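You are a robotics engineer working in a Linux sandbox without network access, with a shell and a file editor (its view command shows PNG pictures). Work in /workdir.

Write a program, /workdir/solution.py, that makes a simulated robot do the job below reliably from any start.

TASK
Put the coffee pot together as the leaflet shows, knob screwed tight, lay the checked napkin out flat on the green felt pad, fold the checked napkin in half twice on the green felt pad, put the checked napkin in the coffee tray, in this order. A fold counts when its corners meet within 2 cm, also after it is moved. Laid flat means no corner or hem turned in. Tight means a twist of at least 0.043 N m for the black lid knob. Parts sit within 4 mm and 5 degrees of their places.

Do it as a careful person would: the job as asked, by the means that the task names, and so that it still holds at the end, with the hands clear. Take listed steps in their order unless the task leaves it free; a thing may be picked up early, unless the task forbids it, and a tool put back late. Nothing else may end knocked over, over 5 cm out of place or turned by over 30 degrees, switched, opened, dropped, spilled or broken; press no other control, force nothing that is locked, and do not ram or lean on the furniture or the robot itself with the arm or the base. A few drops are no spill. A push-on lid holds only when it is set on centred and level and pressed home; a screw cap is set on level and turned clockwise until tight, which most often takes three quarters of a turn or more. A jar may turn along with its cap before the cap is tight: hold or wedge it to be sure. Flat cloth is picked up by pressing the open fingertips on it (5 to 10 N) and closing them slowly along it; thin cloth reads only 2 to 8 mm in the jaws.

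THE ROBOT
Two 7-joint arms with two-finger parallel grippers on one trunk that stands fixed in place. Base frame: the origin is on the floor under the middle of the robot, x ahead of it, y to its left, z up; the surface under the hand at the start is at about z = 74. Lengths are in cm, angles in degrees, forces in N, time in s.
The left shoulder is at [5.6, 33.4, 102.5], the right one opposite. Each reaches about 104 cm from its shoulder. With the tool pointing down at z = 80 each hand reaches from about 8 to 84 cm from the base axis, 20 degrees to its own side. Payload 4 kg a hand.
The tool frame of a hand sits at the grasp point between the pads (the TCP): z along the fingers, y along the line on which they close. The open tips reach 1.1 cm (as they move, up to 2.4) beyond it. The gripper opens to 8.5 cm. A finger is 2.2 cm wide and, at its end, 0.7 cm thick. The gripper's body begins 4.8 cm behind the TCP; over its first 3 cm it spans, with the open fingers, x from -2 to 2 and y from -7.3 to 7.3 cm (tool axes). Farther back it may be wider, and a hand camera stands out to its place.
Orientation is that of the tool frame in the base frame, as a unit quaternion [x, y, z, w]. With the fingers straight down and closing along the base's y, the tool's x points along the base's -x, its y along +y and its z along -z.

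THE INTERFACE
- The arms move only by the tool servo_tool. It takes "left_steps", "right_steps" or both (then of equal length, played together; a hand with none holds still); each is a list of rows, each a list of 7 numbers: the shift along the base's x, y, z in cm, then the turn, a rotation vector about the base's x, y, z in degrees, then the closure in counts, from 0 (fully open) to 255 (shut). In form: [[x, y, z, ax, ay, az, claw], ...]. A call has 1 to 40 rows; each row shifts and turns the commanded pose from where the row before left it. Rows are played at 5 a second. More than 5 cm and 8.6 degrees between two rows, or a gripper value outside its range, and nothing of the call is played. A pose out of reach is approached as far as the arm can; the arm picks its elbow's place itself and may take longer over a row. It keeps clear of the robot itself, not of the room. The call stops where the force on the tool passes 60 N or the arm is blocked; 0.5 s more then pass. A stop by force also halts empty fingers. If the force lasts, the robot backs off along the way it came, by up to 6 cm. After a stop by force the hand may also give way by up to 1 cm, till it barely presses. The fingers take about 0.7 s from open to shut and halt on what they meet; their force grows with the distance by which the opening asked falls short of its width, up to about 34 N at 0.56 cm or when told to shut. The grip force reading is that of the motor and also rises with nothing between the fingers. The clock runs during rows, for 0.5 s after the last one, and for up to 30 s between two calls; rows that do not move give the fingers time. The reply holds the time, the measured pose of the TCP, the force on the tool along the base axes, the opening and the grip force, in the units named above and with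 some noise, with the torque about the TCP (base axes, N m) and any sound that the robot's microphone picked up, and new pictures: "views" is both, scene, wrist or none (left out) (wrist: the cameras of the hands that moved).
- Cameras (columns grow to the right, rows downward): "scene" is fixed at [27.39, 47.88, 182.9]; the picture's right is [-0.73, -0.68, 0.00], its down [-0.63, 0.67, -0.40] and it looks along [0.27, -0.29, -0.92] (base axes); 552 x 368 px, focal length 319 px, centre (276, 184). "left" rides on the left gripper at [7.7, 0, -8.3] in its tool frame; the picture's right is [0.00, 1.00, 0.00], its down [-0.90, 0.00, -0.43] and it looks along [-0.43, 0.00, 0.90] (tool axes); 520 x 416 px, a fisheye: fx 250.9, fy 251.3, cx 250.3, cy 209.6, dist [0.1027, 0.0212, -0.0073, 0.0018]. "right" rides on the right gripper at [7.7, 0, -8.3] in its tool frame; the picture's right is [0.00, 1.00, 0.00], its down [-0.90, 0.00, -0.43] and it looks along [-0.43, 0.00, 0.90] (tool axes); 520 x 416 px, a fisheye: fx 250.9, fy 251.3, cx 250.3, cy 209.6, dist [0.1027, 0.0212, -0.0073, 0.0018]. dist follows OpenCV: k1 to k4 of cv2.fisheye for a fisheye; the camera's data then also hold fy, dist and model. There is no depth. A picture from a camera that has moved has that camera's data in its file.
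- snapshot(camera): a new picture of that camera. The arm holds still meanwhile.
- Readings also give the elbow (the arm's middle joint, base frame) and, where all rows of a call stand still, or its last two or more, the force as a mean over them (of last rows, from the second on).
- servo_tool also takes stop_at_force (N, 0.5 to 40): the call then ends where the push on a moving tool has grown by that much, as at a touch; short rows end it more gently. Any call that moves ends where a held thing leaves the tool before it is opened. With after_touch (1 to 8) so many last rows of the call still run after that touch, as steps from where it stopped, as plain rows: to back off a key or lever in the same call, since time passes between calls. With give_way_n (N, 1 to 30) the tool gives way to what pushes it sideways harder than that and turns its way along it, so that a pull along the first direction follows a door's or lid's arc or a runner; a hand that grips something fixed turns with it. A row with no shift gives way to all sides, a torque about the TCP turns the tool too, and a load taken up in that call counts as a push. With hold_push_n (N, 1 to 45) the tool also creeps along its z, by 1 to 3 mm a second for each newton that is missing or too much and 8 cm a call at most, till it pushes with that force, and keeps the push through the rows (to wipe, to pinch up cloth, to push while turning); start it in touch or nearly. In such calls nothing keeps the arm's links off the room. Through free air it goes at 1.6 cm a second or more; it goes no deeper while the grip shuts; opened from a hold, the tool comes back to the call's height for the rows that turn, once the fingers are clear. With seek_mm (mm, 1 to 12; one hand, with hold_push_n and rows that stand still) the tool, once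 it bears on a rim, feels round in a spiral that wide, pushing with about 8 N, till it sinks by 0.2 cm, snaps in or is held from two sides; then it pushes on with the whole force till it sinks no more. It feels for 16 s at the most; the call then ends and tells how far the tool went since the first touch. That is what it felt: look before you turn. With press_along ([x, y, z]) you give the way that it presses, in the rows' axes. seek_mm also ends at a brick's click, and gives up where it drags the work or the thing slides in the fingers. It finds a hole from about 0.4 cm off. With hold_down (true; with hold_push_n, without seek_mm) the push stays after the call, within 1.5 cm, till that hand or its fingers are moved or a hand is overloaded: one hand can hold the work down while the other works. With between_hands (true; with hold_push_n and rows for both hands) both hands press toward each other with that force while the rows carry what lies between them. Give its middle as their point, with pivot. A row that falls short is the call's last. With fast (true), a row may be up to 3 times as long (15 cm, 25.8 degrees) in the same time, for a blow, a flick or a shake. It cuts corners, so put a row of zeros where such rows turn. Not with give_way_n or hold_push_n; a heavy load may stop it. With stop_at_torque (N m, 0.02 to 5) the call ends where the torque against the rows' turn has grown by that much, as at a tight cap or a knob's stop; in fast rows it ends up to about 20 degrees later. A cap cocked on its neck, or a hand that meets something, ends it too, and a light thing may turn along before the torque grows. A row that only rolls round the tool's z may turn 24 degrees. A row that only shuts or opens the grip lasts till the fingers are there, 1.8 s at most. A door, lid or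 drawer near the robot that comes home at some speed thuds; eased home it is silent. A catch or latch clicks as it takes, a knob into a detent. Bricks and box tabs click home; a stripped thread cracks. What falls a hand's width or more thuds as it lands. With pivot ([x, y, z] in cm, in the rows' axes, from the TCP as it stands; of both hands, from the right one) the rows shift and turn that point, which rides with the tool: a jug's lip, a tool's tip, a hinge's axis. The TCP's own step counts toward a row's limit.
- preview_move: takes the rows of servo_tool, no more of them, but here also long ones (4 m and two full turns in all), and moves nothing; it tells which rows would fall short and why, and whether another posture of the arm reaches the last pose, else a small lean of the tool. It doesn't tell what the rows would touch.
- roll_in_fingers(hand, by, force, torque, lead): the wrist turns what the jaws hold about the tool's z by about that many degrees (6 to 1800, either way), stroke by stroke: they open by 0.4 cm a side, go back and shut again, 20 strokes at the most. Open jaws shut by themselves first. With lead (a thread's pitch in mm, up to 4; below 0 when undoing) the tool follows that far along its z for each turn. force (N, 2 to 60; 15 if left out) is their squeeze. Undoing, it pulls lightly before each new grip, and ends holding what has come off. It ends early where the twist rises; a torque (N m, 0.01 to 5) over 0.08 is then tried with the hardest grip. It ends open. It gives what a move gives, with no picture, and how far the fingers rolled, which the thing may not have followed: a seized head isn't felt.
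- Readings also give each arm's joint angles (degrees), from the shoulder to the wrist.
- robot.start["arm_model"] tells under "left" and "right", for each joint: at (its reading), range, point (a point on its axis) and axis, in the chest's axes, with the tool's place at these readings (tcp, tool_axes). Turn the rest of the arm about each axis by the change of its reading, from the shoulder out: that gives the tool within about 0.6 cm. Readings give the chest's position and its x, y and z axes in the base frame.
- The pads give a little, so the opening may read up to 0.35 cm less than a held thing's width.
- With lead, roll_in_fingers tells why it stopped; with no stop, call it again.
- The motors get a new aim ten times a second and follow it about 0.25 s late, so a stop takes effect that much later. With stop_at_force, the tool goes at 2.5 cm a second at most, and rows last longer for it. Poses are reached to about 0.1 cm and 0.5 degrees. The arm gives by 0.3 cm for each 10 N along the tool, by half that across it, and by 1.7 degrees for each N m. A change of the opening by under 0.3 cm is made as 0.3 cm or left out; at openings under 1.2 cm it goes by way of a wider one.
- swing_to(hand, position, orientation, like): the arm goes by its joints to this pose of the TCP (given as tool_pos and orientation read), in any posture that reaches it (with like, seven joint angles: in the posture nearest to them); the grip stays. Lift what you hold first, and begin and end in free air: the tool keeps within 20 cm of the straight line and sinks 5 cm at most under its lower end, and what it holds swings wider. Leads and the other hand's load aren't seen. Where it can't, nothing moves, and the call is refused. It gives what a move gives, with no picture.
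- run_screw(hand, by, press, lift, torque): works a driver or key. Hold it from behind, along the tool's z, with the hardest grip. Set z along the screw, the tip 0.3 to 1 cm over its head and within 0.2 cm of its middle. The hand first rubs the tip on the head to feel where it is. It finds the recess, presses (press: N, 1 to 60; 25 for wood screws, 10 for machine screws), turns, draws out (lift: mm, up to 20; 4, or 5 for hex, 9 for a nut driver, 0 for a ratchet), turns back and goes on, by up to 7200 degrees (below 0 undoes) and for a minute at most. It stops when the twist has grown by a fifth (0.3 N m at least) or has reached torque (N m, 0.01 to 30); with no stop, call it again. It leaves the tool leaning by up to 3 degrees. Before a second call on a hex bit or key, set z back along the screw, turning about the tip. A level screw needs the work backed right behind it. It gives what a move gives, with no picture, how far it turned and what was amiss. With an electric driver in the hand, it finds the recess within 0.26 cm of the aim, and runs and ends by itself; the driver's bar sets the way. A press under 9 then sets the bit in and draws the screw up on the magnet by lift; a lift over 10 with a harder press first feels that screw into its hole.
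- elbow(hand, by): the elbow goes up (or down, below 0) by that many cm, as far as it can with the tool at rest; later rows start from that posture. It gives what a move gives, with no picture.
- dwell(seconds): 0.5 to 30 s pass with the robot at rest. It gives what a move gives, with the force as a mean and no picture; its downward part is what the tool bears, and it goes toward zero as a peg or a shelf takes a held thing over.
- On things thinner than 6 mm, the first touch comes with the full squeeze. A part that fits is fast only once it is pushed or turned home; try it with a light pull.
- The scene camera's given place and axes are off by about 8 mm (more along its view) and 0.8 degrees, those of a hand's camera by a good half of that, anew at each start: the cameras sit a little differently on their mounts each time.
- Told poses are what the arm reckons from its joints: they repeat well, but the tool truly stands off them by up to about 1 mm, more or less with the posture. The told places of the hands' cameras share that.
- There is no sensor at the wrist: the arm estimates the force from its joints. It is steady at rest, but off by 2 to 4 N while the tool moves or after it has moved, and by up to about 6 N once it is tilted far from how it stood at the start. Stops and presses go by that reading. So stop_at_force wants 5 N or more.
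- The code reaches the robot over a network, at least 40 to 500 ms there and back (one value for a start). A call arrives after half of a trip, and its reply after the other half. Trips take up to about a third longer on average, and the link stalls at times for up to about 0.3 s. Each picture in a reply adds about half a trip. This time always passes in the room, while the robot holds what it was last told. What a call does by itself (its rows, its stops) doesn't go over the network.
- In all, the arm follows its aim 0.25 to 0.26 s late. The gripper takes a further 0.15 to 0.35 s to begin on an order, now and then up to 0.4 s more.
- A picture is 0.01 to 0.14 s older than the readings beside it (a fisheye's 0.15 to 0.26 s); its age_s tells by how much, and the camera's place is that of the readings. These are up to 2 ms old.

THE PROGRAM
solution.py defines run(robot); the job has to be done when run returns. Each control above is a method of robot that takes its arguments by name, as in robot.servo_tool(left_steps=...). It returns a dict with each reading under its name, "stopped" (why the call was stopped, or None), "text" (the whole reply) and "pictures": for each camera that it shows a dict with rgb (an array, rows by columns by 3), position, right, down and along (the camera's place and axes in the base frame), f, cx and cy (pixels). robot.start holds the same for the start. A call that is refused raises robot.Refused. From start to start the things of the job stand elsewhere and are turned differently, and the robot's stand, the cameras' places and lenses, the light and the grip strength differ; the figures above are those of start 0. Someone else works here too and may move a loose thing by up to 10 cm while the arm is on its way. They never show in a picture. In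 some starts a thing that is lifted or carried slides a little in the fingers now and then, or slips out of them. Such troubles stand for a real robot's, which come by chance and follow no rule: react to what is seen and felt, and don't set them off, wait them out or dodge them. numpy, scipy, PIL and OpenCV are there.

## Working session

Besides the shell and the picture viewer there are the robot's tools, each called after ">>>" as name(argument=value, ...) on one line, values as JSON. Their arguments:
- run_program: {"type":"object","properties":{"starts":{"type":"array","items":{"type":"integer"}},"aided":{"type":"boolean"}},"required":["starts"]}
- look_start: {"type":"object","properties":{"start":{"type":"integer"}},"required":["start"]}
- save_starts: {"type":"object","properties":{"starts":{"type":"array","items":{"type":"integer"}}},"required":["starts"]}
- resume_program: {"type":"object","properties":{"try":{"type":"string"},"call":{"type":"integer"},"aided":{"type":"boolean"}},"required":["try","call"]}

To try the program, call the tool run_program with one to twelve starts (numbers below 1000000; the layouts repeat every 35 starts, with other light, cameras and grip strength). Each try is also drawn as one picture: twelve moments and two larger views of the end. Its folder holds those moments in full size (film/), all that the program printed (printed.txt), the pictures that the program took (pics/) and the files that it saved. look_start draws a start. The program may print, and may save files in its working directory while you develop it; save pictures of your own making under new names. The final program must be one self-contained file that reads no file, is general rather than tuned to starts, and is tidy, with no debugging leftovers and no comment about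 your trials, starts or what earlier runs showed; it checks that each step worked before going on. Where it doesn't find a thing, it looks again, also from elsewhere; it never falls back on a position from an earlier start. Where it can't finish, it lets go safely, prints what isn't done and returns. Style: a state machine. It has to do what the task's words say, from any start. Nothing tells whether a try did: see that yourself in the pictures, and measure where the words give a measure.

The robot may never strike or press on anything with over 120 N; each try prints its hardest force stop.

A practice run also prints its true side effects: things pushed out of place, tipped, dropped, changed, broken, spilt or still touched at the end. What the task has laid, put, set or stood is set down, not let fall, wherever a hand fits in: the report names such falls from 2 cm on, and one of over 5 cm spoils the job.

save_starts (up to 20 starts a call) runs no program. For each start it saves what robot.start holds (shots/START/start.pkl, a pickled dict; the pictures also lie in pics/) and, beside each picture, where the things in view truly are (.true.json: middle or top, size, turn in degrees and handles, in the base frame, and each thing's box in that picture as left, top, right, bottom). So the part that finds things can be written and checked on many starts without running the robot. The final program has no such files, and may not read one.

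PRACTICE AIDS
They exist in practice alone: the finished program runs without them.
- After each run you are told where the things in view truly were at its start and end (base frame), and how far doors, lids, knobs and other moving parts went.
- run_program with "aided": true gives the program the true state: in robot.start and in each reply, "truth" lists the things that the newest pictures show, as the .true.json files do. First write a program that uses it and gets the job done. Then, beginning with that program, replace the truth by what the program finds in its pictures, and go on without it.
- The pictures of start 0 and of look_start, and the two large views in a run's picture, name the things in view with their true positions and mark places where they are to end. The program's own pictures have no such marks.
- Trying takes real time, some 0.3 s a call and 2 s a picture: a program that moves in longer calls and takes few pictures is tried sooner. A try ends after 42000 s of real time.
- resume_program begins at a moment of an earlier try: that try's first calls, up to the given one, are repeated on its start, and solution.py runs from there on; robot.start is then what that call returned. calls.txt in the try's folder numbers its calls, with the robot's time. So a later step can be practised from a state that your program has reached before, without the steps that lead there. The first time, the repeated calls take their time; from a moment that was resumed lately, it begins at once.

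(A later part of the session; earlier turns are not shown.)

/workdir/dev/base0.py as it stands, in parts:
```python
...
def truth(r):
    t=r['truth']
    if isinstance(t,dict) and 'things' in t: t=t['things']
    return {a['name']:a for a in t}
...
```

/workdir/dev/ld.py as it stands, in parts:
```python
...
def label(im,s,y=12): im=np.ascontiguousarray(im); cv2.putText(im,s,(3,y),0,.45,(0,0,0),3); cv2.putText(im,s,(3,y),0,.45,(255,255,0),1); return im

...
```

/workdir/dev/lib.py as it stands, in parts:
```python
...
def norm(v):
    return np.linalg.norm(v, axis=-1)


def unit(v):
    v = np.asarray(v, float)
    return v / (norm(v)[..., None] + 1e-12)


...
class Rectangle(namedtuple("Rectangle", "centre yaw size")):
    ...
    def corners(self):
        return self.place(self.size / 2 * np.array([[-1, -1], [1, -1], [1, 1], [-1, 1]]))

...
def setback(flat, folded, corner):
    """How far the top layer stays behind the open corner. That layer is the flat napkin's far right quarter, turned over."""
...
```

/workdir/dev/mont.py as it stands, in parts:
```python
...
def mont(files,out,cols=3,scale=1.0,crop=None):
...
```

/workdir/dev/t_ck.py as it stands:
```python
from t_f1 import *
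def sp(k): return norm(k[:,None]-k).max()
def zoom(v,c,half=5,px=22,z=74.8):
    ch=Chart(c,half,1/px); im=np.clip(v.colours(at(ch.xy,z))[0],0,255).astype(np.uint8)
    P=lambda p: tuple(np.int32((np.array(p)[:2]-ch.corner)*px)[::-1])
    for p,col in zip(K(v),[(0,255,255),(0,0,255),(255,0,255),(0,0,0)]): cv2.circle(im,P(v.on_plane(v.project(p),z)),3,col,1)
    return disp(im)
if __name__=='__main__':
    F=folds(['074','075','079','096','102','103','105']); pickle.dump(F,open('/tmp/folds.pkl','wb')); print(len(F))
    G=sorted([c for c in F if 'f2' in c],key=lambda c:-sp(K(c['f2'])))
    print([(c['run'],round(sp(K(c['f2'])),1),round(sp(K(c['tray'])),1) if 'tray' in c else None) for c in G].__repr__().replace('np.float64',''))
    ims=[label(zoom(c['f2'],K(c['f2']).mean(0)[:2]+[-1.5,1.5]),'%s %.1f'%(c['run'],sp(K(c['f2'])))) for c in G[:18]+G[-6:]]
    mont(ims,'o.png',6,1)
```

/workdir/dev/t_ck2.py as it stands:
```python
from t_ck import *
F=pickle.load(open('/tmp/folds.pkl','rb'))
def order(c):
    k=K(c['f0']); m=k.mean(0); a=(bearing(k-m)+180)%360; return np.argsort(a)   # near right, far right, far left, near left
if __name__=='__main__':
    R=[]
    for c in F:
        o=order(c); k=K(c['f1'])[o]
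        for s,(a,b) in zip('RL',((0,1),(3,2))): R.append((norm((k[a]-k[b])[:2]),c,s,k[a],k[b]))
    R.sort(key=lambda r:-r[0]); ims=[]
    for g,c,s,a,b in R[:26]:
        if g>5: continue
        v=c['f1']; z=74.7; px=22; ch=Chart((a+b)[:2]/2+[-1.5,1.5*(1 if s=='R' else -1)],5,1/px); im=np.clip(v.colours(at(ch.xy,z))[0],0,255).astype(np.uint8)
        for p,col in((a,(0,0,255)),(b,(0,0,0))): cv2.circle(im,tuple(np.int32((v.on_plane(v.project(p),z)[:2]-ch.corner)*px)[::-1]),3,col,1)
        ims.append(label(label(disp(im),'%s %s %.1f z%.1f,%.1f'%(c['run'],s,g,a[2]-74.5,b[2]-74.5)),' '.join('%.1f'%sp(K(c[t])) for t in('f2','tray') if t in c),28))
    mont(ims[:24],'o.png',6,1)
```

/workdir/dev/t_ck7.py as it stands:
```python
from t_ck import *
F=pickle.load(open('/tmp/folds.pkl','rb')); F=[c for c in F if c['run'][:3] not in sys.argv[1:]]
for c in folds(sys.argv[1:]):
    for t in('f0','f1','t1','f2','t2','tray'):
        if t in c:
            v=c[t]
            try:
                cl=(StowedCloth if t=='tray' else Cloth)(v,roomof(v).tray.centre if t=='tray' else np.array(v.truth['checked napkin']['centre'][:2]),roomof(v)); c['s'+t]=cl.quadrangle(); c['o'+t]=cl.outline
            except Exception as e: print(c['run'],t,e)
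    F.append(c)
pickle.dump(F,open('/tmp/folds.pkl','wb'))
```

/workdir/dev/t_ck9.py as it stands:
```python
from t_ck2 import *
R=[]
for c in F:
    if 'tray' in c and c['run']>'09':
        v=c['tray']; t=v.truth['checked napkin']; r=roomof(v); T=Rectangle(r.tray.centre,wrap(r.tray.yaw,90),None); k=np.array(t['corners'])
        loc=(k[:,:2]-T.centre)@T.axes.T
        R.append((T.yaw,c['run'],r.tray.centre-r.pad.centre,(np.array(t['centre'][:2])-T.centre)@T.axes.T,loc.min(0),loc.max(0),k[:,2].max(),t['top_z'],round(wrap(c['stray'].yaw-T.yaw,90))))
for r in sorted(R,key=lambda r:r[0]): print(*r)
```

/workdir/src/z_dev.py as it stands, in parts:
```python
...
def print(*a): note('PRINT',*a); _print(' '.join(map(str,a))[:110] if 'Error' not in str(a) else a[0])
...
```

>>> run_program(starts=[249,251,247,264,256,262,245,263,253,260,250,258], aided=true)

```text
start 249: the program ran to its end; ended at 1643 s after 569 calls; force stops 0; side effects: none; picture: runs/107_start249/film.png
truly, at the start (base frame, cm): blue enamel pot middle [62.9, 25.7, 80.0], turned 3.0 degrees; filter chamber middle [74.4, 39.5, 78.0], turned -179.0 degrees; coffee tamper middle [64.3, 53.5, 76.7], turned -34.0 degrees; water sieve middle [44.0, 41.1, 74.9], turned 82.0 degrees; enamel lid middle [44.2, 28.9, 75.5], turned -4.0 degrees; black lid knob middle [60.3, 38.9, 75.1], turned -51.0 degrees; checked napkin middle [48.8, -38.3, 75.7], its own corners [[39.8, -28.1, 77.2], [38.9, -34.6, 75.0], [57.0, -41.7, 74.1], [51.0, -33.8, 74.7]], 25% lying open; green felt pad top [58.0, 0.3, 74.4], turned -90.0 degrees; coffee tray top [80.2, -31.1, 74.5], turned -54.0 degrees
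truly, at the end (base frame, cm): blue enamel pot middle [62.9, 25.7, 80.0], turned 3.0 degrees; filter chamber middle [74.4, 39.5, 78.0], turned -179.0 degrees; coffee tamper middle [64.3, 53.5, 76.7], turned -34.0 degrees; water sieve middle [44.0, 41.1, 74.9], turned 82.0 degrees; enamel lid middle [44.2, 28.9, 75.5], turned -4.0 degrees; black lid knob middle [60.3, 38.9, 75.1], turned -51.0 degrees; checked napkin middle [79.8, -30.4, 74.8], its own corners [[89.6, -31.9, 75.8], [90.0, -32.3, 75.2], [90.0, -32.2, 75.3], [89.8, -31.5, 75.2]], 27% lying open; green felt pad top [58.0, 0.3, 74.4], turned -90.0 degrees; coffee tray top [80.2, -31.1, 74.5], turned -54.0 degrees
lay_by_two: the fingers do not hold the cloth
the corners of the fold do not meet
lay_by_two: no clear way for the left hand
lay_by_two: no clear way for the left hand
lay_by_two: the fingers do not hold the cloth
the corners of the fold do not meet

start 251: the program ran to its end; ended at 1106 s after 345 calls; force stops 0; side effects: none; picture: runs/107_start251/film.png
truly, at the start (base frame, cm): blue enamel pot middle [65.7, 30.9, 80.0], turned -23.0 degrees; filter chamber middle [64.2, 56.2, 78.0], turned -9.0 degrees; coffee tamper middle [59.9, 45.7, 76.7], turned 90.0 degrees; water sieve middle [45.4, 42.1, 74.9], turned -94.0 degrees; enamel lid middle [45.1, 28.4, 75.5], turned -84.0 degrees; black lid knob middle [46.5, 54.9, 75.1], turned 83.0 degrees; checked napkin middle [48.2, -25.6, 76.1], its own corners [[44.6, -15.5, 74.1], [42.4, -24.4, 76.1], [49.9, -27.5, 78.4], [50.7, -18.9, 75.2]], 19% lying open; green felt pad top [58.0, 5.3, 74.4], turned -90.0 degrees; coffee tray top [82.0, -27.7, 74.5], turned -59.0 degrees
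truly, at the end (base frame, cm): blue enamel pot middle [65.7, 30.9, 80.0], turned -23.0 degrees; filter chamber middle [64.2, 56.2, 78.0], turned -9.0 degrees; coffee tamper middle [59.9, 45.7, 76.7], turned 90.0 degrees; water sieve middle [45.4, 42.1, 74.9], turned -94.0 degrees; enamel lid middle [45.3, 28.7, 75.5], turned -88.0 degrees; black lid knob middle [46.5, 54.9, 75.1], turned 83.0 degrees; checked napkin middle [83.1, -27.8, 74.8], its own corners [[93.0, -29.4, 75.2], [92.5, -29.9, 75.7], [92.9, -29.9, 74.6], [93.1, -29.8, 75.3]], 26% lying open; green felt pad top [58.0, 5.3, 74.4], turned -90.0 degrees; coffee tray top [82.0, -27.7, 74.5], turned -59.0 degrees
lay_by_two: the fingers do not hold the cloth
the napkin does not lie as it should after 1 folds
lay_by_two: the fingers do not hold the cloth

start 247: the program ran to its end; ended at 2016 s after 643 calls; force stops 0; side effects: none; picture: runs/107_start247/film.png
truly, at the start (base frame, cm): blue enamel pot middle [73.8, 36.0, 80.0], turned 4.0 degrees; filter chamber middle [73.4, 59.9, 78.0], turned 114.0 degrees; coffee tamper middle [58.1, 40.0, 76.7], turned -81.0 degrees; water sieve middle [55.2, 61.4, 74.9], turned -57.0 degrees; enamel lid middle [46.5, 34.7, 75.5], turned 156.0 degrees; black lid knob middle [70.5, 48.4, 75.1], turned -158.0 degrees; checked napkin middle [56.4, -25.2, 75.9], its own corners [[50.4, -14.8, 74.1], [46.7, -23.6, 74.9], [62.7, -26.1, 75.9], [57.3, -21.1, 74.4]], 20% lying open; green felt pad top [63.0, 10.3, 74.4], turned -90.0 degrees; coffee tray top [82.4, -24.2, 74.5], turned -65.0 degrees
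truly, at the end (base frame, cm): blue enamel pot middle [73.8, 36.0, 80.0], turned 4.0 degrees; filter chamber middle [73.4, 59.9, 78.0], turned 114.0 degrees; coffee tamper middle [58.1, 40.0, 76.7], turned -81.0 degrees; water sieve middle [55.2, 61.4, 74.9], turned -57.0 degrees; enamel lid middle [46.5, 34.7, 75.5], turned 156.0 degrees; black lid knob middle [70.5, 48.4, 75.1], turned -158.0 degrees; checked napkin middle [83.9, -24.3, 74.8], its own corners [[93.2, -26.5, 75.4], [94.2, -26.7, 74.9], [94.0, -26.7, 74.9], [93.7, -26.1, 74.9]], 26% lying open; green felt pad top [63.0, 10.3, 74.4], turned -90.0 degrees; coffee tray top [82.4, -24.2, 74.5], turned -65.0 degrees
the napkin does not lie folded in the tray
lay_by_two: the fingers do not hold the cloth
lay_by_two: the fingers do not hold the cloth
lay_by_two: the fingers do not hold the cloth
the corners of the fold do not meet
lay_by_two: the fingers do not hold the cloth
lay_by_two: the fingers do not hold the cloth

start 264: the program ran to its end; ended at 555 s after 197 calls; force stops 0; side effects: none; picture: runs/107_start264/film.png
truly, at the start (base frame, cm): blue enamel pot middle [71.3, 37.1, 80.0], turned 5.0 degrees; filter chamber middle [74.3, 50.6, 78.0], turned -101.0 degrees; coffee tamper middle [41.0, 57.2, 76.7], turned 55.0 degrees; water sieve middle [48.2, 42.4, 74.9], turned 158.0 degrees; enamel lid middle [68.7, 66.0, 75.5], turned -87.0 degrees; black lid knob middle [58.2, 49.2, 75.1], turned 119.0 degrees; checked napkin middle [48.9, -19.9, 75.5], its own corners [[40.8, -10.1, 74.1], [38.7, -20.4, 74.3], [56.4, -21.4, 74.1], [49.0, -15.1, 74.4]], 23% lying open; green felt pad top [58.0, 10.3, 74.4], turned -90.0 degrees; coffee tray top [83.3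, -21.7, 74.5], turned -62.0 degrees
truly, at the end (base frame, cm): blue enamel pot middle [71.3, 37.1, 80.0], turned 5.0 degrees; filter chamber middle [74.3, 50.6, 78.0], turned -101.0 degrees; coffee tamper middle [41.0, 57.2, 76.7], turned 55.0 degrees; water sieve middle [48.2, 42.4, 74.9], turned 158.0 degrees; enamel lid middle [68.7, 66.0, 75.5], turned -87.0 degrees; black lid knob middle [58.2, 49.2, 75.1], turned 119.0 degrees; checked napkin middle [82.9, -21.6, 74.8], its own corners [[88.0, -12.6, 74.8], [87.3, -12.0, 74.7], [86.9, -12.2, 74.6], [88.0, -13.3, 74.9]], 27% lying open; green felt pad top [58.0, 10.3, 74.4], turned -90.0 degrees; coffee tray top [83.3, -21.7, 74.5], turned -62.0 degrees
lay_by_two: the fingers do not hold the cloth

start 256: the program ran to its end; ended at 880 s after 284 calls; force stops 0; side effects: none; picture: runs/107_start256/film.png
truly, at the start (base frame, cm): blue enamel pot middle [71.1, 21.6, 80.0], turned 2.0 degrees; filter chamber middle [74.5, 39.7, 78.0], turned -148.0 degrees; coffee tamper middle [48.2, 49.2, 76.7], turned -108.0 degrees; water sieve middle [48.1, 35.1, 74.9], turned -69.0 degrees; enamel lid middle [42.0, 20.2, 75.5], turned -169.0 degrees; black lid knob middle [58.9, 41.3, 75.1], turned 66.0 degrees; checked napkin middle [49.3, -39.8, 75.9], its own corners [[46.1, -30.7, 74.1], [40.6, -36.5, 74.1], [53.1, -41.2, 78.1], [56.5, -35.7, 74.7]], 20% lying open; green felt pad top [58.0, -4.7, 74.4], turned -90.0 degrees; coffee tray top [88.7, -34.3, 74.5], turned -57.0 degrees
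truly, at the end (base frame, cm): blue enamel pot middle [71.1, 21.6, 80.0], turned 2.0 degrees; filter chamber middle [74.5, 39.7, 78.0], turned -148.0 degrees; coffee tamper middle [48.2, 49.2, 76.7], turned -108.0 degrees; water sieve middle [48.1, 35.1, 74.9], turned -69.0 degrees; enamel lid middle [42.0, 20.2, 75.5], turned -169.0 degrees; black lid knob middle [58.9, 41.3, 75.1], turned 66.0 degrees; checked napkin middle [89.7, -34.6, 74.8], its own corners [[98.7, -37.0, 75.1], [99.8, -35.4, 75.0], [100.0, -35.8, 74.9], [100.2, -35.9, 74.6]], 27% lying open; green felt pad top [58.0, -4.7, 74.4], turned -90.0 degrees; coffee tray top [88.7, -34.3, 74.5], turned -57.0 degrees
lay_by_two: the fingers do not hold the cloth
lay_by_two: the fingers do not hold the cloth
lay_by_two: the fingers do not hold the cloth
lay_by_two: the fingers do not hold the cloth

start 262: the program ran to its end; ended at 1064 s after 344 calls; force stops 0; side effects: none; picture: runs/107_start262/film.png
truly, at the start (base frame, cm): blue enamel pot middle [65.5, 29.9, 80.1], turned -178.0 degrees; filter chamber middle [50.5, 47.7, 78.0], turned 176.0 degrees; coffee tamper middle [72.4, 46.0, 76.7], turned -47.0 degrees; water sieve middle [70.3, 60.0, 74.9], turned 90.0 degrees; enamel lid middle [44.5, 30.9, 75.5], turned 14.0 degrees; black lid knob middle [61.5, 39.9, 75.1], turned -170.0 degrees; checked napkin middle [50.1, -22.1, 75.9], its own corners [[45.6, -11.6, 74.5], [42.9, -19.5, 75.1], [47.4, -23.9, 78.1], [55.0, -15.7, 74.1]], 21% lying open; green felt pad top [58.0, 5.3, 74.4], turned -90.0 degrees; coffee tray top [74.8, -31.8, 74.5], turned -84.0 degrees
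truly, at the end (base frame, cm): blue enamel pot middle [65.5, 29.9, 80.1], turned -178.0 degrees; filter chamber middle [50.5, 47.7, 78.0], turned 176.0 degrees; coffee tamper middle [72.4, 46.0, 76.7], turned -47.0 degrees; water sieve middle [70.3, 60.0, 74.9], turned 90.0 degrees; enamel lid middle [44.5, 30.9, 75.5], turned 14.0 degrees; black lid knob middle [61.5, 39.9, 75.1], turned -170.0 degrees; checked napkin middle [74.7, -31.0, 74.8], its own corners [[81.3, -23.3, 74.6], [81.5, -23.5, 74.6], [81.7, -23.2, 74.7], [81.8, -24.1, 74.9]], 26% lying open; green felt pad top [58.0, 5.3, 74.4], turned -90.0 degrees; coffee tray top [74.8, -31.8, 74.5], turned -84.0 degrees; coffee tray middle [74.8, -31.8, 75.5], turned -84.0 degrees
the corners of the fold do not meet
lay_by_two: the fingers do not hold the cloth

start 245: the program ran to its end; ended at 559 s after 185 calls; force stops 0; side effects: none; picture: runs/107_start245/film.png
truly, at the start (base frame, cm): blue enamel pot middle [68.5, 41.0, 80.0], turned 4.0 degrees; filter chamber middle [67.9, 66.3, 78.0], turned -10.0 degrees; coffee tamper middle [57.4, 54.8, 76.7], turned -101.0 degrees; water sieve middle [46.2, 59.4, 74.9], turned 87.0 degrees; enamel lid middle [40.1, 39.5, 75.5], turned -43.0 degrees; black lid knob middle [46.9, 68.3, 75.1], turned 116.0 degrees; checked napkin middle [49.2, -12.9, 75.8], its own corners [[43.3, -4.1, 74.1], [40.6, -12.7, 74.6], [50.3, -15.0, 79.6], [51.6, -5.1, 74.1]], 20% lying open; green felt pad top [58.0, 15.3, 74.4], turned -90.0 degrees; coffee tray top [84.9, -15.4, 74.5], turned -112.0 degrees
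truly, at the end (base frame, cm): blue enamel pot middle [68.5, 41.0, 80.0], turned 4.0 degrees; filter chamber middle [67.9, 66.3, 78.0], turned -10.0 degrees; coffee tamper middle [57.4, 54.8, 76.7], turned -101.0 degrees; water sieve middle [46.2, 59.4, 74.9], turned 87.0 degrees; enamel lid middle [40.1, 39.5, 75.5], turned -43.0 degrees; black lid knob middle [46.9, 68.3, 75.1], turned 116.0 degrees; checked napkin middle [84.8, -15.4, 74.8], its own corners [[93.9, -11.7, 75.2], [94.2, -11.5, 75.0], [94.5, -12.1, 74.9], [94.2, -12.0, 75.4]], 26% lying open; green felt pad top [58.0, 15.3, 74.4], turned -90.0 degrees; coffee tray top [84.9, -15.4, 74.5], turned -112.0 degrees

start 263: the program ran to its end; ended at 546 s after 191 calls; force stops 0; side effects: none; picture: runs/107_start263/film.png
truly, at the start (base frame, cm): blue enamel pot middle [71.5, 40.7, 80.0], turned 17.0 degrees; filter chamber middle [75.7, 61.2, 78.0], turned -126.0 degrees; coffee tamper middle [38.7, 58.3, 76.7], turned 105.0 degrees; water sieve middle [52.5, 56.2, 74.9], turned -135.0 degrees; enamel lid middle [45.9, 38.2, 75.5], turned -34.0 degrees; black lid knob middle [62.3, 62.1, 75.1], turned -148.0 degrees; checked napkin middle [51.1, -16.0, 75.8], its own corners [[46.0, -4.3, 74.4], [42.3, -10.6, 74.5], [58.5, -19.0, 74.1], [57.2, -12.3, 74.1]], 25% lying open; green felt pad top [58.0, 15.3, 74.4], turned -90.0 degrees; coffee tray top [83.0, -19.7, 74.5], turned -115.0 degrees
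truly, at the end (base frame, cm): blue enamel pot middle [71.5, 40.7, 80.0], turned 17.0 degrees; filter chamber middle [75.7, 61.2, 78.0], turned -126.0 degrees; coffee tamper middle [38.7, 58.3, 76.7], turned 105.0 degrees; water sieve middle [52.5, 56.2, 74.9], turned -135.0 degrees; enamel lid middle [45.9, 38.2, 75.5], turned -34.0 degrees; black lid knob middle [62.3, 62.1, 75.1], turned -148.0 degrees; checked napkin middle [83.6, -19.8, 74.8], its own corners [[93.0, -15.6, 75.0], [93.0, -16.0, 75.1], [93.2, -16.5, 75.2], [93.3, -15.8, 75.0]], 26% lying open; green felt pad top [58.0, 15.3, 74.4], turned -90.0 degrees; coffee tray top [83.0, -19.7, 74.5], turned -115.0 degrees
lay_by_one: the fingers do not hold the cloth

start 253: the program ran to its end; ended at 719 s after 260 calls; force stops 0; side effects: none; picture: runs/107_start253/film.png
truly, at the start (base frame, cm): blue enamel pot middle [70.8, 23.2, 80.0], turned 0.0 degrees; filter chamber middle [67.5, 35.0, 78.0], turned -90.0 degrees; coffee tamper middle [74.7, 47.2, 76.7], turned 142.0 degrees; water sieve middle [50.7, 42.6, 74.9], turned 95.0 degrees; enamel lid middle [52.0, 21.6, 75.5], turned -84.0 degrees; black lid knob middle [51.5, 30.7, 75.1], turned 150.0 degrees; checked napkin middle [51.8, -40.8, 75.6], its own corners [[45.0, -32.5, 74.1], [41.5, -40.5, 75.0], [62.3, -44.3, 74.2], [52.2, -35.5, 74.8]], 23% lying open; green felt pad top [58.0, -4.7, 74.4], turned -90.0 degrees; coffee tray top [87.5, -28.6, 74.5], turned -118.0 degrees
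truly, at the end (base frame, cm): blue enamel pot middle [70.8, 23.2, 80.0], turned 0.0 degrees; filter chamber middle [67.5, 35.0, 78.0], turned -90.0 degrees; coffee tamper middle [74.7, 47.2, 76.7], turned 142.0 degrees; water sieve middle [50.7, 42.6, 74.9], turned 95.0 degrees; enamel lid middle [52.0, 21.6, 75.5], turned -84.0 degrees; black lid knob middle [51.5, 30.7, 75.1], turned 150.0 degrees; checked napkin middle [88.5, -28.6, 74.8], its own corners [[97.9, -24.8, 74.8], [98.0, -25.0, 74.7], [98.0, -26.2, 74.8], [98.6, -25.5, 74.7]], 27% lying open; green felt pad top [58.0, -4.7, 74.4], turned -90.0 degrees; coffee tray top [87.5, -28.6, 74.5], turned -118.0 degrees
lay_by_two: the fingers do not hold the cloth

start 260: the program ran to its end; ended at 961 s after 331 calls; force stops 0; side effects: none; picture: runs/107_start260/film.png
truly, at the start (base frame, cm): blue enamel pot middle [66.5, 32.0, 80.0], turned 174.0 degrees; filter chamber middle [69.5, 45.6, 78.0], turned -89.0 degrees; coffee tamper middle [42.1, 45.3, 76.7], turned -6.0 degrees; water sieve middle [56.1, 52.1, 74.9], turned 142.0 degrees; enamel lid middle [44.5, 28.3, 75.5], turned -124.0 degrees; black lid knob middle [74.5, 57.0, 75.1], turned -22.0 degrees; checked napkin middle [48.4, -28.6, 75.8], its own corners [[40.6, -19.2, 74.1], [37.6, -28.3, 74.1], [56.3, -29.8, 74.1], [48.0, -24.2, 75.7]], 26% lying open; green felt pad top [58.0, 5.3, 74.4], turned -90.0 degrees; coffee tray top [89.0, -19.6, 74.5], turned -99.0 degrees
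truly, at the end (base frame, cm): blue enamel pot middle [66.5, 32.0, 80.0], turned 174.0 degrees; filter chamber middle [69.5, 45.6, 78.0], turned -89.0 degrees; coffee tamper middle [42.1, 45.3, 76.7], turned -6.0 degrees; water sieve middle [56.1, 52.1, 74.9], turned 142.0 degrees; enamel lid middle [44.5, 28.3, 75.5], turned -124.0 degrees; black lid knob middle [74.5, 57.0, 75.1], turned -22.0 degrees; checked napkin middle [89.6, -20.1, 74.8], its own corners [[97.7, -13.7, 74.6], [98.0, -14.4, 74.6], [98.2, -14.3, 75.2], [98.0, -14.0, 75.3]], 26% lying open; green felt pad top [58.0, 5.3, 74.4], turned -90.0 degrees; coffee tray top [89.0, -19.6, 74.5], turned -99.0 degrees
the corners of the fold do not meet

start 250: the program ran to its end; ended at 1100 s after 347 calls; force stops 0; side effects: none; picture: runs/107_start250/film.png
truly, at the start (base frame, cm): blue enamel pot middle [67.5, 29.8, 80.0], turned 24.0 degrees; filter chamber middle [75.0, 46.5, 78.0], turned 94.0 degrees; coffee tamper middle [61.5, 45.4, 76.7], turned 124.0 degrees; water sieve middle [51.8, 60.1, 74.9], turned -166.0 degrees; enamel lid middle [47.2, 35.0, 75.5], turned -18.0 degrees; black lid knob middle [51.9, 47.5, 75.1], turned -37.0 degrees; checked napkin middle [56.9, -21.4, 75.5], its own corners [[49.5, -11.1, 74.5], [47.5, -18.6, 75.4], [66.1, -27.6, 74.1], [58.1, -14.6, 75.8]], 24% lying open; green felt pad top [63.0, 5.3, 74.4], turned -90.0 degrees; coffee tray top [89.7, -28.6, 74.5], turned -68.0 degrees
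truly, at the end (base frame, cm): blue enamel pot middle [67.5, 29.8, 80.0], turned 24.0 degrees; filter chamber middle [75.0, 46.5, 78.0], turned 94.0 degrees; coffee tamper middle [61.5, 45.4, 76.7], turned 124.0 degrees; water sieve middle [51.8, 60.1, 74.9], turned -166.0 degrees; enamel lid middle [47.2, 35.0, 75.5], turned -18.0 degrees; black lid knob middle [51.9, 47.5, 75.1], turned -37.0 degrees; checked napkin middle [91.0, -28.3, 74.8], its own corners [[95.0, -19.4, 75.3], [95.5, -19.4, 75.5], [95.9, -19.1, 74.9], [95.6, -20.1, 75.1]], 26% lying open; green felt pad top [63.0, 5.3, 74.4], turned -90.0 degrees; coffee tray top [89.7, -28.6, 74.5], turned -68.0 degrees
the corners of the fold do not meet

start 258: the program ran to its end; ended at 1805 s after 621 calls; force stops 0; side effects: none; picture: runs/107_start258/film.png
truly, at the start (base frame, cm): blue enamel pot middle [63.7, 44.4, 80.0], turned -17.0 degrees; filter chamber middle [73.7, 63.9, 78.0], turned 22.0 degrees; coffee tamper middle [54.6, 68.2, 76.7], turned -154.0 degrees; water sieve middle [44.7, 54.9, 74.9], turned -95.0 degrees; enamel lid middle [43.6, 42.0, 75.5], turned 95.0 degrees; black lid knob middle [55.3, 58.0, 75.1], turned 154.0 degrees; checked napkin middle [51.6, -18.9, 75.7], its own corners [[46.5, -10.7, 74.1], [41.6, -17.0, 75.5], [56.3, -21.3, 74.1], [54.8, -14.6, 74.1]], 24% lying open; green felt pad top [58.0, 15.3, 74.4], turned -90.0 degrees; coffee tray top [74.3, -21.2, 74.5], turned -93.0 degrees
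truly, at the end (base frame, cm): blue enamel pot middle [63.7, 44.4, 80.0], turned -17.0 degrees; filter chamber middle [73.7, 63.9, 78.0], turned 22.0 degrees; coffee tamper middle [54.6, 68.2, 76.7], turned -154.0 degrees; water sieve middle [44.7, 54.9, 74.9], turned -95.0 degrees; enamel lid middle [43.6, 42.0, 75.5], turned 95.0 degrees; black lid knob middle [55.3, 58.0, 75.1], turned 154.0 degrees; checked napkin middle [49.7, 7.6, 74.7], its own corners [[56.3, -0.1, 75.4], [57.0, -0.4, 75.4], [57.3, 0.6, 75.6], [56.1, -0.4, 74.5]], 26% lying open; green felt pad top [58.0, 15.3, 74.4], turned -90.0 degrees; coffee tray top [74.3, -21.2, 74.5], turned -93.0 degrees
lay_by_two: the fingers do not hold the cloth
lay_by_two: the fingers do not hold the cloth
the corners of the fold do not meet
the corners of the fold do not meet
the corners of the fold do not meet
Not done: laying the napkin out flat; folding the napkin twice; putting the napkin in the tray.
```

```bash
cd /workdir/dev; python3 t_ck7.py 107; python3 t_ck9.py | grep " 107/"; cat > t_ck10.py <<'E'
from t_ck2 import *
from types import SimpleNamespace as NS
np.set_printoptions(formatter={'float':lambda x:'%4.1f'%x},linewidth=200)
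for c in F:
    if c['run'][:3] not in sys.argv[1:]: continue
    o=order(c); k=K(c['f1'])[o]; s=c['sf1']
    out=[c['run'],'R',(k[0]-k[1])[:2],'L',(k[3]-k[2])[:2],'ex%.2f st%.2f'%(s.hems[::2].max()-15.6,s.missing[1:3].max())]
    flat=NS(view=c['f0'],quadrangle=lambda:c['sf0'])
    if 'f2' in c: s=c['sf2']; k=K(c['f2'])[o]; out+=['| d',(k[0]+k[1]-k[2]-k[3])[:2]/2,'=%.1f ex%.2f st%.2f sb%.2f'%(sp(k),s.hems.max()-15.6,s.missing[1],setback(flat,NS(view=c['f2'],centre=s.centre),s.corners[1]))]
    if 'stray' in c: s=c['stray']; j=np.argmin(norm(s.corners-K(c['tray'])[:,:2].mean(0))); out+=['| =%.1f st%.2f sb%.2f'%(sp(K(c['tray'])),s.missing[j],setback(flat,NS(view=c['tray'],centre=s.centre),s.corners[j]))]
    print(*out)
E
python3 t_ck10.py 107; grep -h "TRAY" ../runs/107_start247/log.txt | cut -c1-250
```

```text
-28.0 107/253 [ 29.5 -23.9] [0.88 0.47] [-8.02 -7.74] [8.67 7.95] 75.6 75.8 2
-25.0 107/263 [ 25. -35.] [0.59 0.16] [-7.8  -8.21] [8.43 7.89] 75.3 75.9 2
-22.0 107/245 [ 26.9 -30.7] [-0.09 -0.04] [-8.81 -8.54] [7.66 8.26] 74.9 76.0 -3
-9.0 107/260 [ 31.  -24.9] [ 0.67 -0.4 ] [-7.73 -8.66] [8.01 7.23] 75.9 75.9 -1
6.0 107/262 [ 16.8 -37.1] [-0.02  0.81] [-8.84 -7.37] [7.76 9.04] 74.9 76.0 -4
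22.0 107/250 [ 26.7 -33.9] [ 1.32 -0.21] [-7.4  -8.74] [9.31 7.65] 75.4 75.9 -4
25.0 107/247 [ 19.4 -34.5] [1.34 0.04] [-7.23 -8.29] [9.49 8.06] 75.2 77.4 5
25.0 107/247 [ 19.4 -34.5] [ 1.32 -0.72] [-7.73 -9.32] [9.64 7.91] 75.2 76.1 7
28.0 107/264 [ 25.3 -32. ] [-0.31  0.28] [-9.82 -8.43] [8.09 9.35] 75.0 76.1 -10
31.0 107/251 [ 24. -33.] [ 0.89 -0.65] [-7.61 -8.61] [8.43 7.63] 75.3 76.0 4
33.0 107/256 [ 30.7 -29.6] [ 0.68 -0.8 ] [-7.96 -9.04] [8.77 7.75] 74.9 76.3 4
36.0 107/249 [ 22.2 -31.4] [0.09 0.8 ] [-8.08 -6.7 ] [7.36 9.11] 75.3 76.0 0
107/245 R [ 0.2  0.3] L [ 0.0  0.9] ex0.34 st0.49 | d [ 0.4  0.5] =1.2 ex0.82 st0.48 sb0.70 | =0.8 st0.51 sb0.03
107/247 R [ 0.3 -0.9] L [ 0.5 -0.5] ex0.43 st0.91 | d [-0.4 -0.8] =1.7 ex0.67 st0.31 sb1.06 | =2.4 st0.83 sb1.26
107/247 R [ 0.0 -1.0] L [ 1.7 -0.4] ex0.32 st0.74 | d [ 0.1 -0.1] =2.2 ex0.74 st0.82 sb1.07
107/247 R [-0.3 -0.5] L [ 0.2  0.6] ex-0.03 st0.13 | d [ 0.8  0.8] =1.5 ex0.65 st0.45 sb0.55 | =1.1 st0.17 sb0.00
107/249 R [ 1.0  0.7] L [-0.3  0.8] ex0.03 st0.78 | d [ 1.1  0.2] =2.1 ex0.75 st0.66 sb1.07
107/249 R [ 1.4  1.3] L [-0.7  0.5] ex0.07 st1.32
107/249 R [ 0.1  0.0] L [ 0.0  1.0] ex-0.17 st0.39 | d [ 0.7  0.8] =1.4 ex0.46 st0.74 sb0.54 | =0.8 st0.57 sb0.00
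107/250 R [ 0.7 -0.3] L [ 0.1 -0.4] ex0.47 st0.36 | d [ 0.2  0.7] =1.4 ex0.54 st0.35 sb1.16
107/250 R [ 0.7 -0.4] L [-0.8  0.4] ex-0.05 st0.62 | d [ 0.1  0.7] =1.5 ex0.31 st0.41 sb0.59 | =1.1 st0.36 sb0.68
107/251 R [ 0.0  0.4] L [-0.6  0.8] ex0.27 st0.71
107/251 R [-0.2 -0.2] L [-0.1  0.9] ex-0.11 st0.39 | d [ 0.7  0.1] =1.3 ex0.56 st0.25 sb0.27 | =1.2 st0.48 sb0.56
107/253 R [ 0.1 -0.8] L [-0.2  0.6] ex0.27 st0.33 | d [ 0.1 -1.1] =1.3 ex1.06 st0.24 sb0.57 | =1.4 st0.52 sb0.73
107/256 R [-0.2 -0.9] L [ 0.1 -0.2] ex0.07 st0.57 | d [-0.1  0.2] =1.1 ex0.30 st0.51 sb0.81 | =1.9 st0.39 sb0.97
107/258 R [ 3.0  0.2] L [-0.1  1.1] ex0.80 st0.45 | d [ 1.1  1.9] =3.9 ex2.10 st0.60 sb3.14
107/258 R [ 0.4 -0.4] L [-0.2  0.4] ex0.06 st0.56 | d [ 1.0  1.2] =1.9 ex1.22 st1.06 sb1.33
107/258 R [ 0.4  0.2] L [-0.4  0.2] ex0.32 st0.34 | d [ 0.9  0.3] =1.9 ex0.50 st0.38 sb2.40
107/260 R [-0.1 -0.5] L [ 1.1  0.0] ex-0.20 st0.40 | d [-0.2 -0.5] =1.3 ex0.50 st0.62 sb0.45
107/260 R [ 0.0 -0.2] L [-0.3  0.9] ex-0.41 st0.45 | d [ 0.8 -0.3] =1.2 ex0.09 st0.33 sb0.16 | =1.0 st0.13 sb0.06
107/262 R [ 1.5  0.0] L [ 0.2  1.3] ex0.29 st0.37 | d [-5.2  4.8] =15.0 ex1.24 st0.55 sb2.38
107/262 R [ 0.0 -0.6] L [-0.1  0.0] ex0.15 st0.51 | d [ 0.3 -0.2] =0.7 ex0.40 st0.41 sb0.44 | =1.0 st0.26 sb0.45
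107/263 R [-0.1 -0.5] L [ 0.0  0.2] ex-0.37 st0.19 | d [-0.1 -0.1] =0.4 ex0.24 st0.24 sb0.06 | =0.9 st0.49 sb0.23
107/264 R [-0.4 -0.9] L [ 0.8  0.2] ex0.29 st0.32 | d [-0.6 -0.6] =1.3 ex0.63 st0.29 sb0.93 | =1.6 st0.91 sb0.84
[584|1549] TRAY 0.95 2.38 [[ 93.8 -26.2  75. ] [ 92.6 -27.5  74.8] [ 93.7 -25.4  74.6] [ 93.7 -26.   74.9]] 256.66 -0.24 [-0.12  1.22] Rectangle(centre=array([ 83.70423889, -23.52636528]), yaw=29.53878402709961, size=array([16.6957283 , 16.36946678])
[2005|4557] TRAY 0.96 1.14 [[ 93.2 -26.5  75.4] [ 94.2 -26.7  74.9] [ 94.  -26.7  74.9] [ 93.7 -26.1  74.9]] 251.50 -0.94 [0.55 0.99] Rectangle(centre=array([ 83.75365448, -24.40717697]), yaw=30.963764190673828, size=array([16.18089676, 16.43813515])
```

```bash
cd /workdir/dev; cat > t_ck11.py <<'E'
from t_ck2 import *
R=[]
for c in F:
    if c['run']<'102': continue
    o=order(c); k=K(c['f0'])[o]; t=c['f0'].truth['checked napkin']; s=c['sf0']
    inw=np.einsum('kd,kd->k',k[:,:2]-s.corners,unit(s.centre-s.corners))
    R.append((inw.max(),c['run'],t['lies_open'],t['top_z'],inw,k[:,2]-74.5,s.missing,c))
print(np.sort([r[2] for r in R]))
R.sort(key=lambda r:-r[0]); ims=[]
for r in R[:12]:
    print(*r[1:-1]); c=r[-1]; j=np.argmax(r[4]); s=c['sf0']; ims.append(label(zoom(c['f0'],s.corners[j]+2.5*unit(s.centre-s.corners[j]),z=74.5),'%s in%.1f z%.1f'%(r[1],r[0],r[5][j])))
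mont(ims,'o.png',6,1)
E
python3 t_ck11.py
```

```text
[0.93 0.96 0.97 0.97 0.97 0.97 0.97 0.97 0.97 0.97 0.97 0.97 0.97 0.98 0.98 0.98 0.98 0.98 0.98 0.98 0.98 0.98 0.98 0.98 0.98 0.98 0.98 0.98 0.98 0.98 0.98 0.98 0.98 0.98 0.98 0.98 0.98 0.98 0.98
 0.98 0.98 0.98 0.98 0.98 0.98 0.98 0.98 0.99 0.99 0.99 0.99 0.99 0.99 0.99 0.99 0.99 0.99 0.99 0.99 0.99 0.99 0.99 0.99 0.99 0.99 0.99 0.99 0.99 0.99 0.99 0.99 0.99 0.99 0.99 0.99 0.99 0.99 0.99
 0.99 1.   1.   1.   1.   1.   1.   1.   1.   1.   1.   1.  ]
103/176 0.98 76.2 [0.06 0.26 0.01 1.99] [0.4 0.7 1.3 1.7] [0.32 0.57 0.14 1.03]
107/250 0.99 76.1 [0.97 1.79 0.27 0.56] [0.8 1.6 0.8 0. ] [0.63 0.8  0.34 0.92]
103/159 0.99 76.4 [0.6  1.67 1.24 0.23] [0.  1.9 1.4 0. ] [0.75 0.77 0.71 0.73]
103/175 0.99 76.2 [-0.11  1.36  0.29  1.58] [0.  1.4 0.5 1.7] [0.32 0.97 0.49 0.88]
103/159 0.98 76.3 [0.2  1.56 0.39 0.17] [0.3 1.8 0.  0. ] [0.12 0.65 0.73 0.59]
102/151 0.99 76.2 [0.46 1.08 0.32 1.34] [0.  1.7 0.  1.3] [0.6  0.5  0.52 0.57]
107/247 0.99 76.0 [-0.02  1.33  0.96  0.6 ] [0.  1.5 1.4 0. ] [0.19 0.59 0.61 0.77]
107/247 0.97 75.7 [0.1  1.31 0.72 0.07] [0.  1.2 1.1 0. ] [0.29 0.86 0.31 0.43]
102/156 0.98 76.0 [0.34 0.82 1.31 0.37] [0.  0.3 1.5 0. ] [0.63 0.54 0.56 0.69]
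106/211 0.99 76.2 [ 0.09  0.07  1.3  -0.05] [0.  0.  1.7 0. ] [0.43 0.37 0.53 0.59]
105/176 1.0 75.9 [0.26 0.47 0.58 1.29] [0.  1.4 0.2 1.4] [0.58 0.2  0.72 0.53]
107/262 0.99 76.0 [0.27 1.29 0.88 0.22] [0.  1.5 0.2 0. ] [0.37 0.64 0.95 0.51]
```

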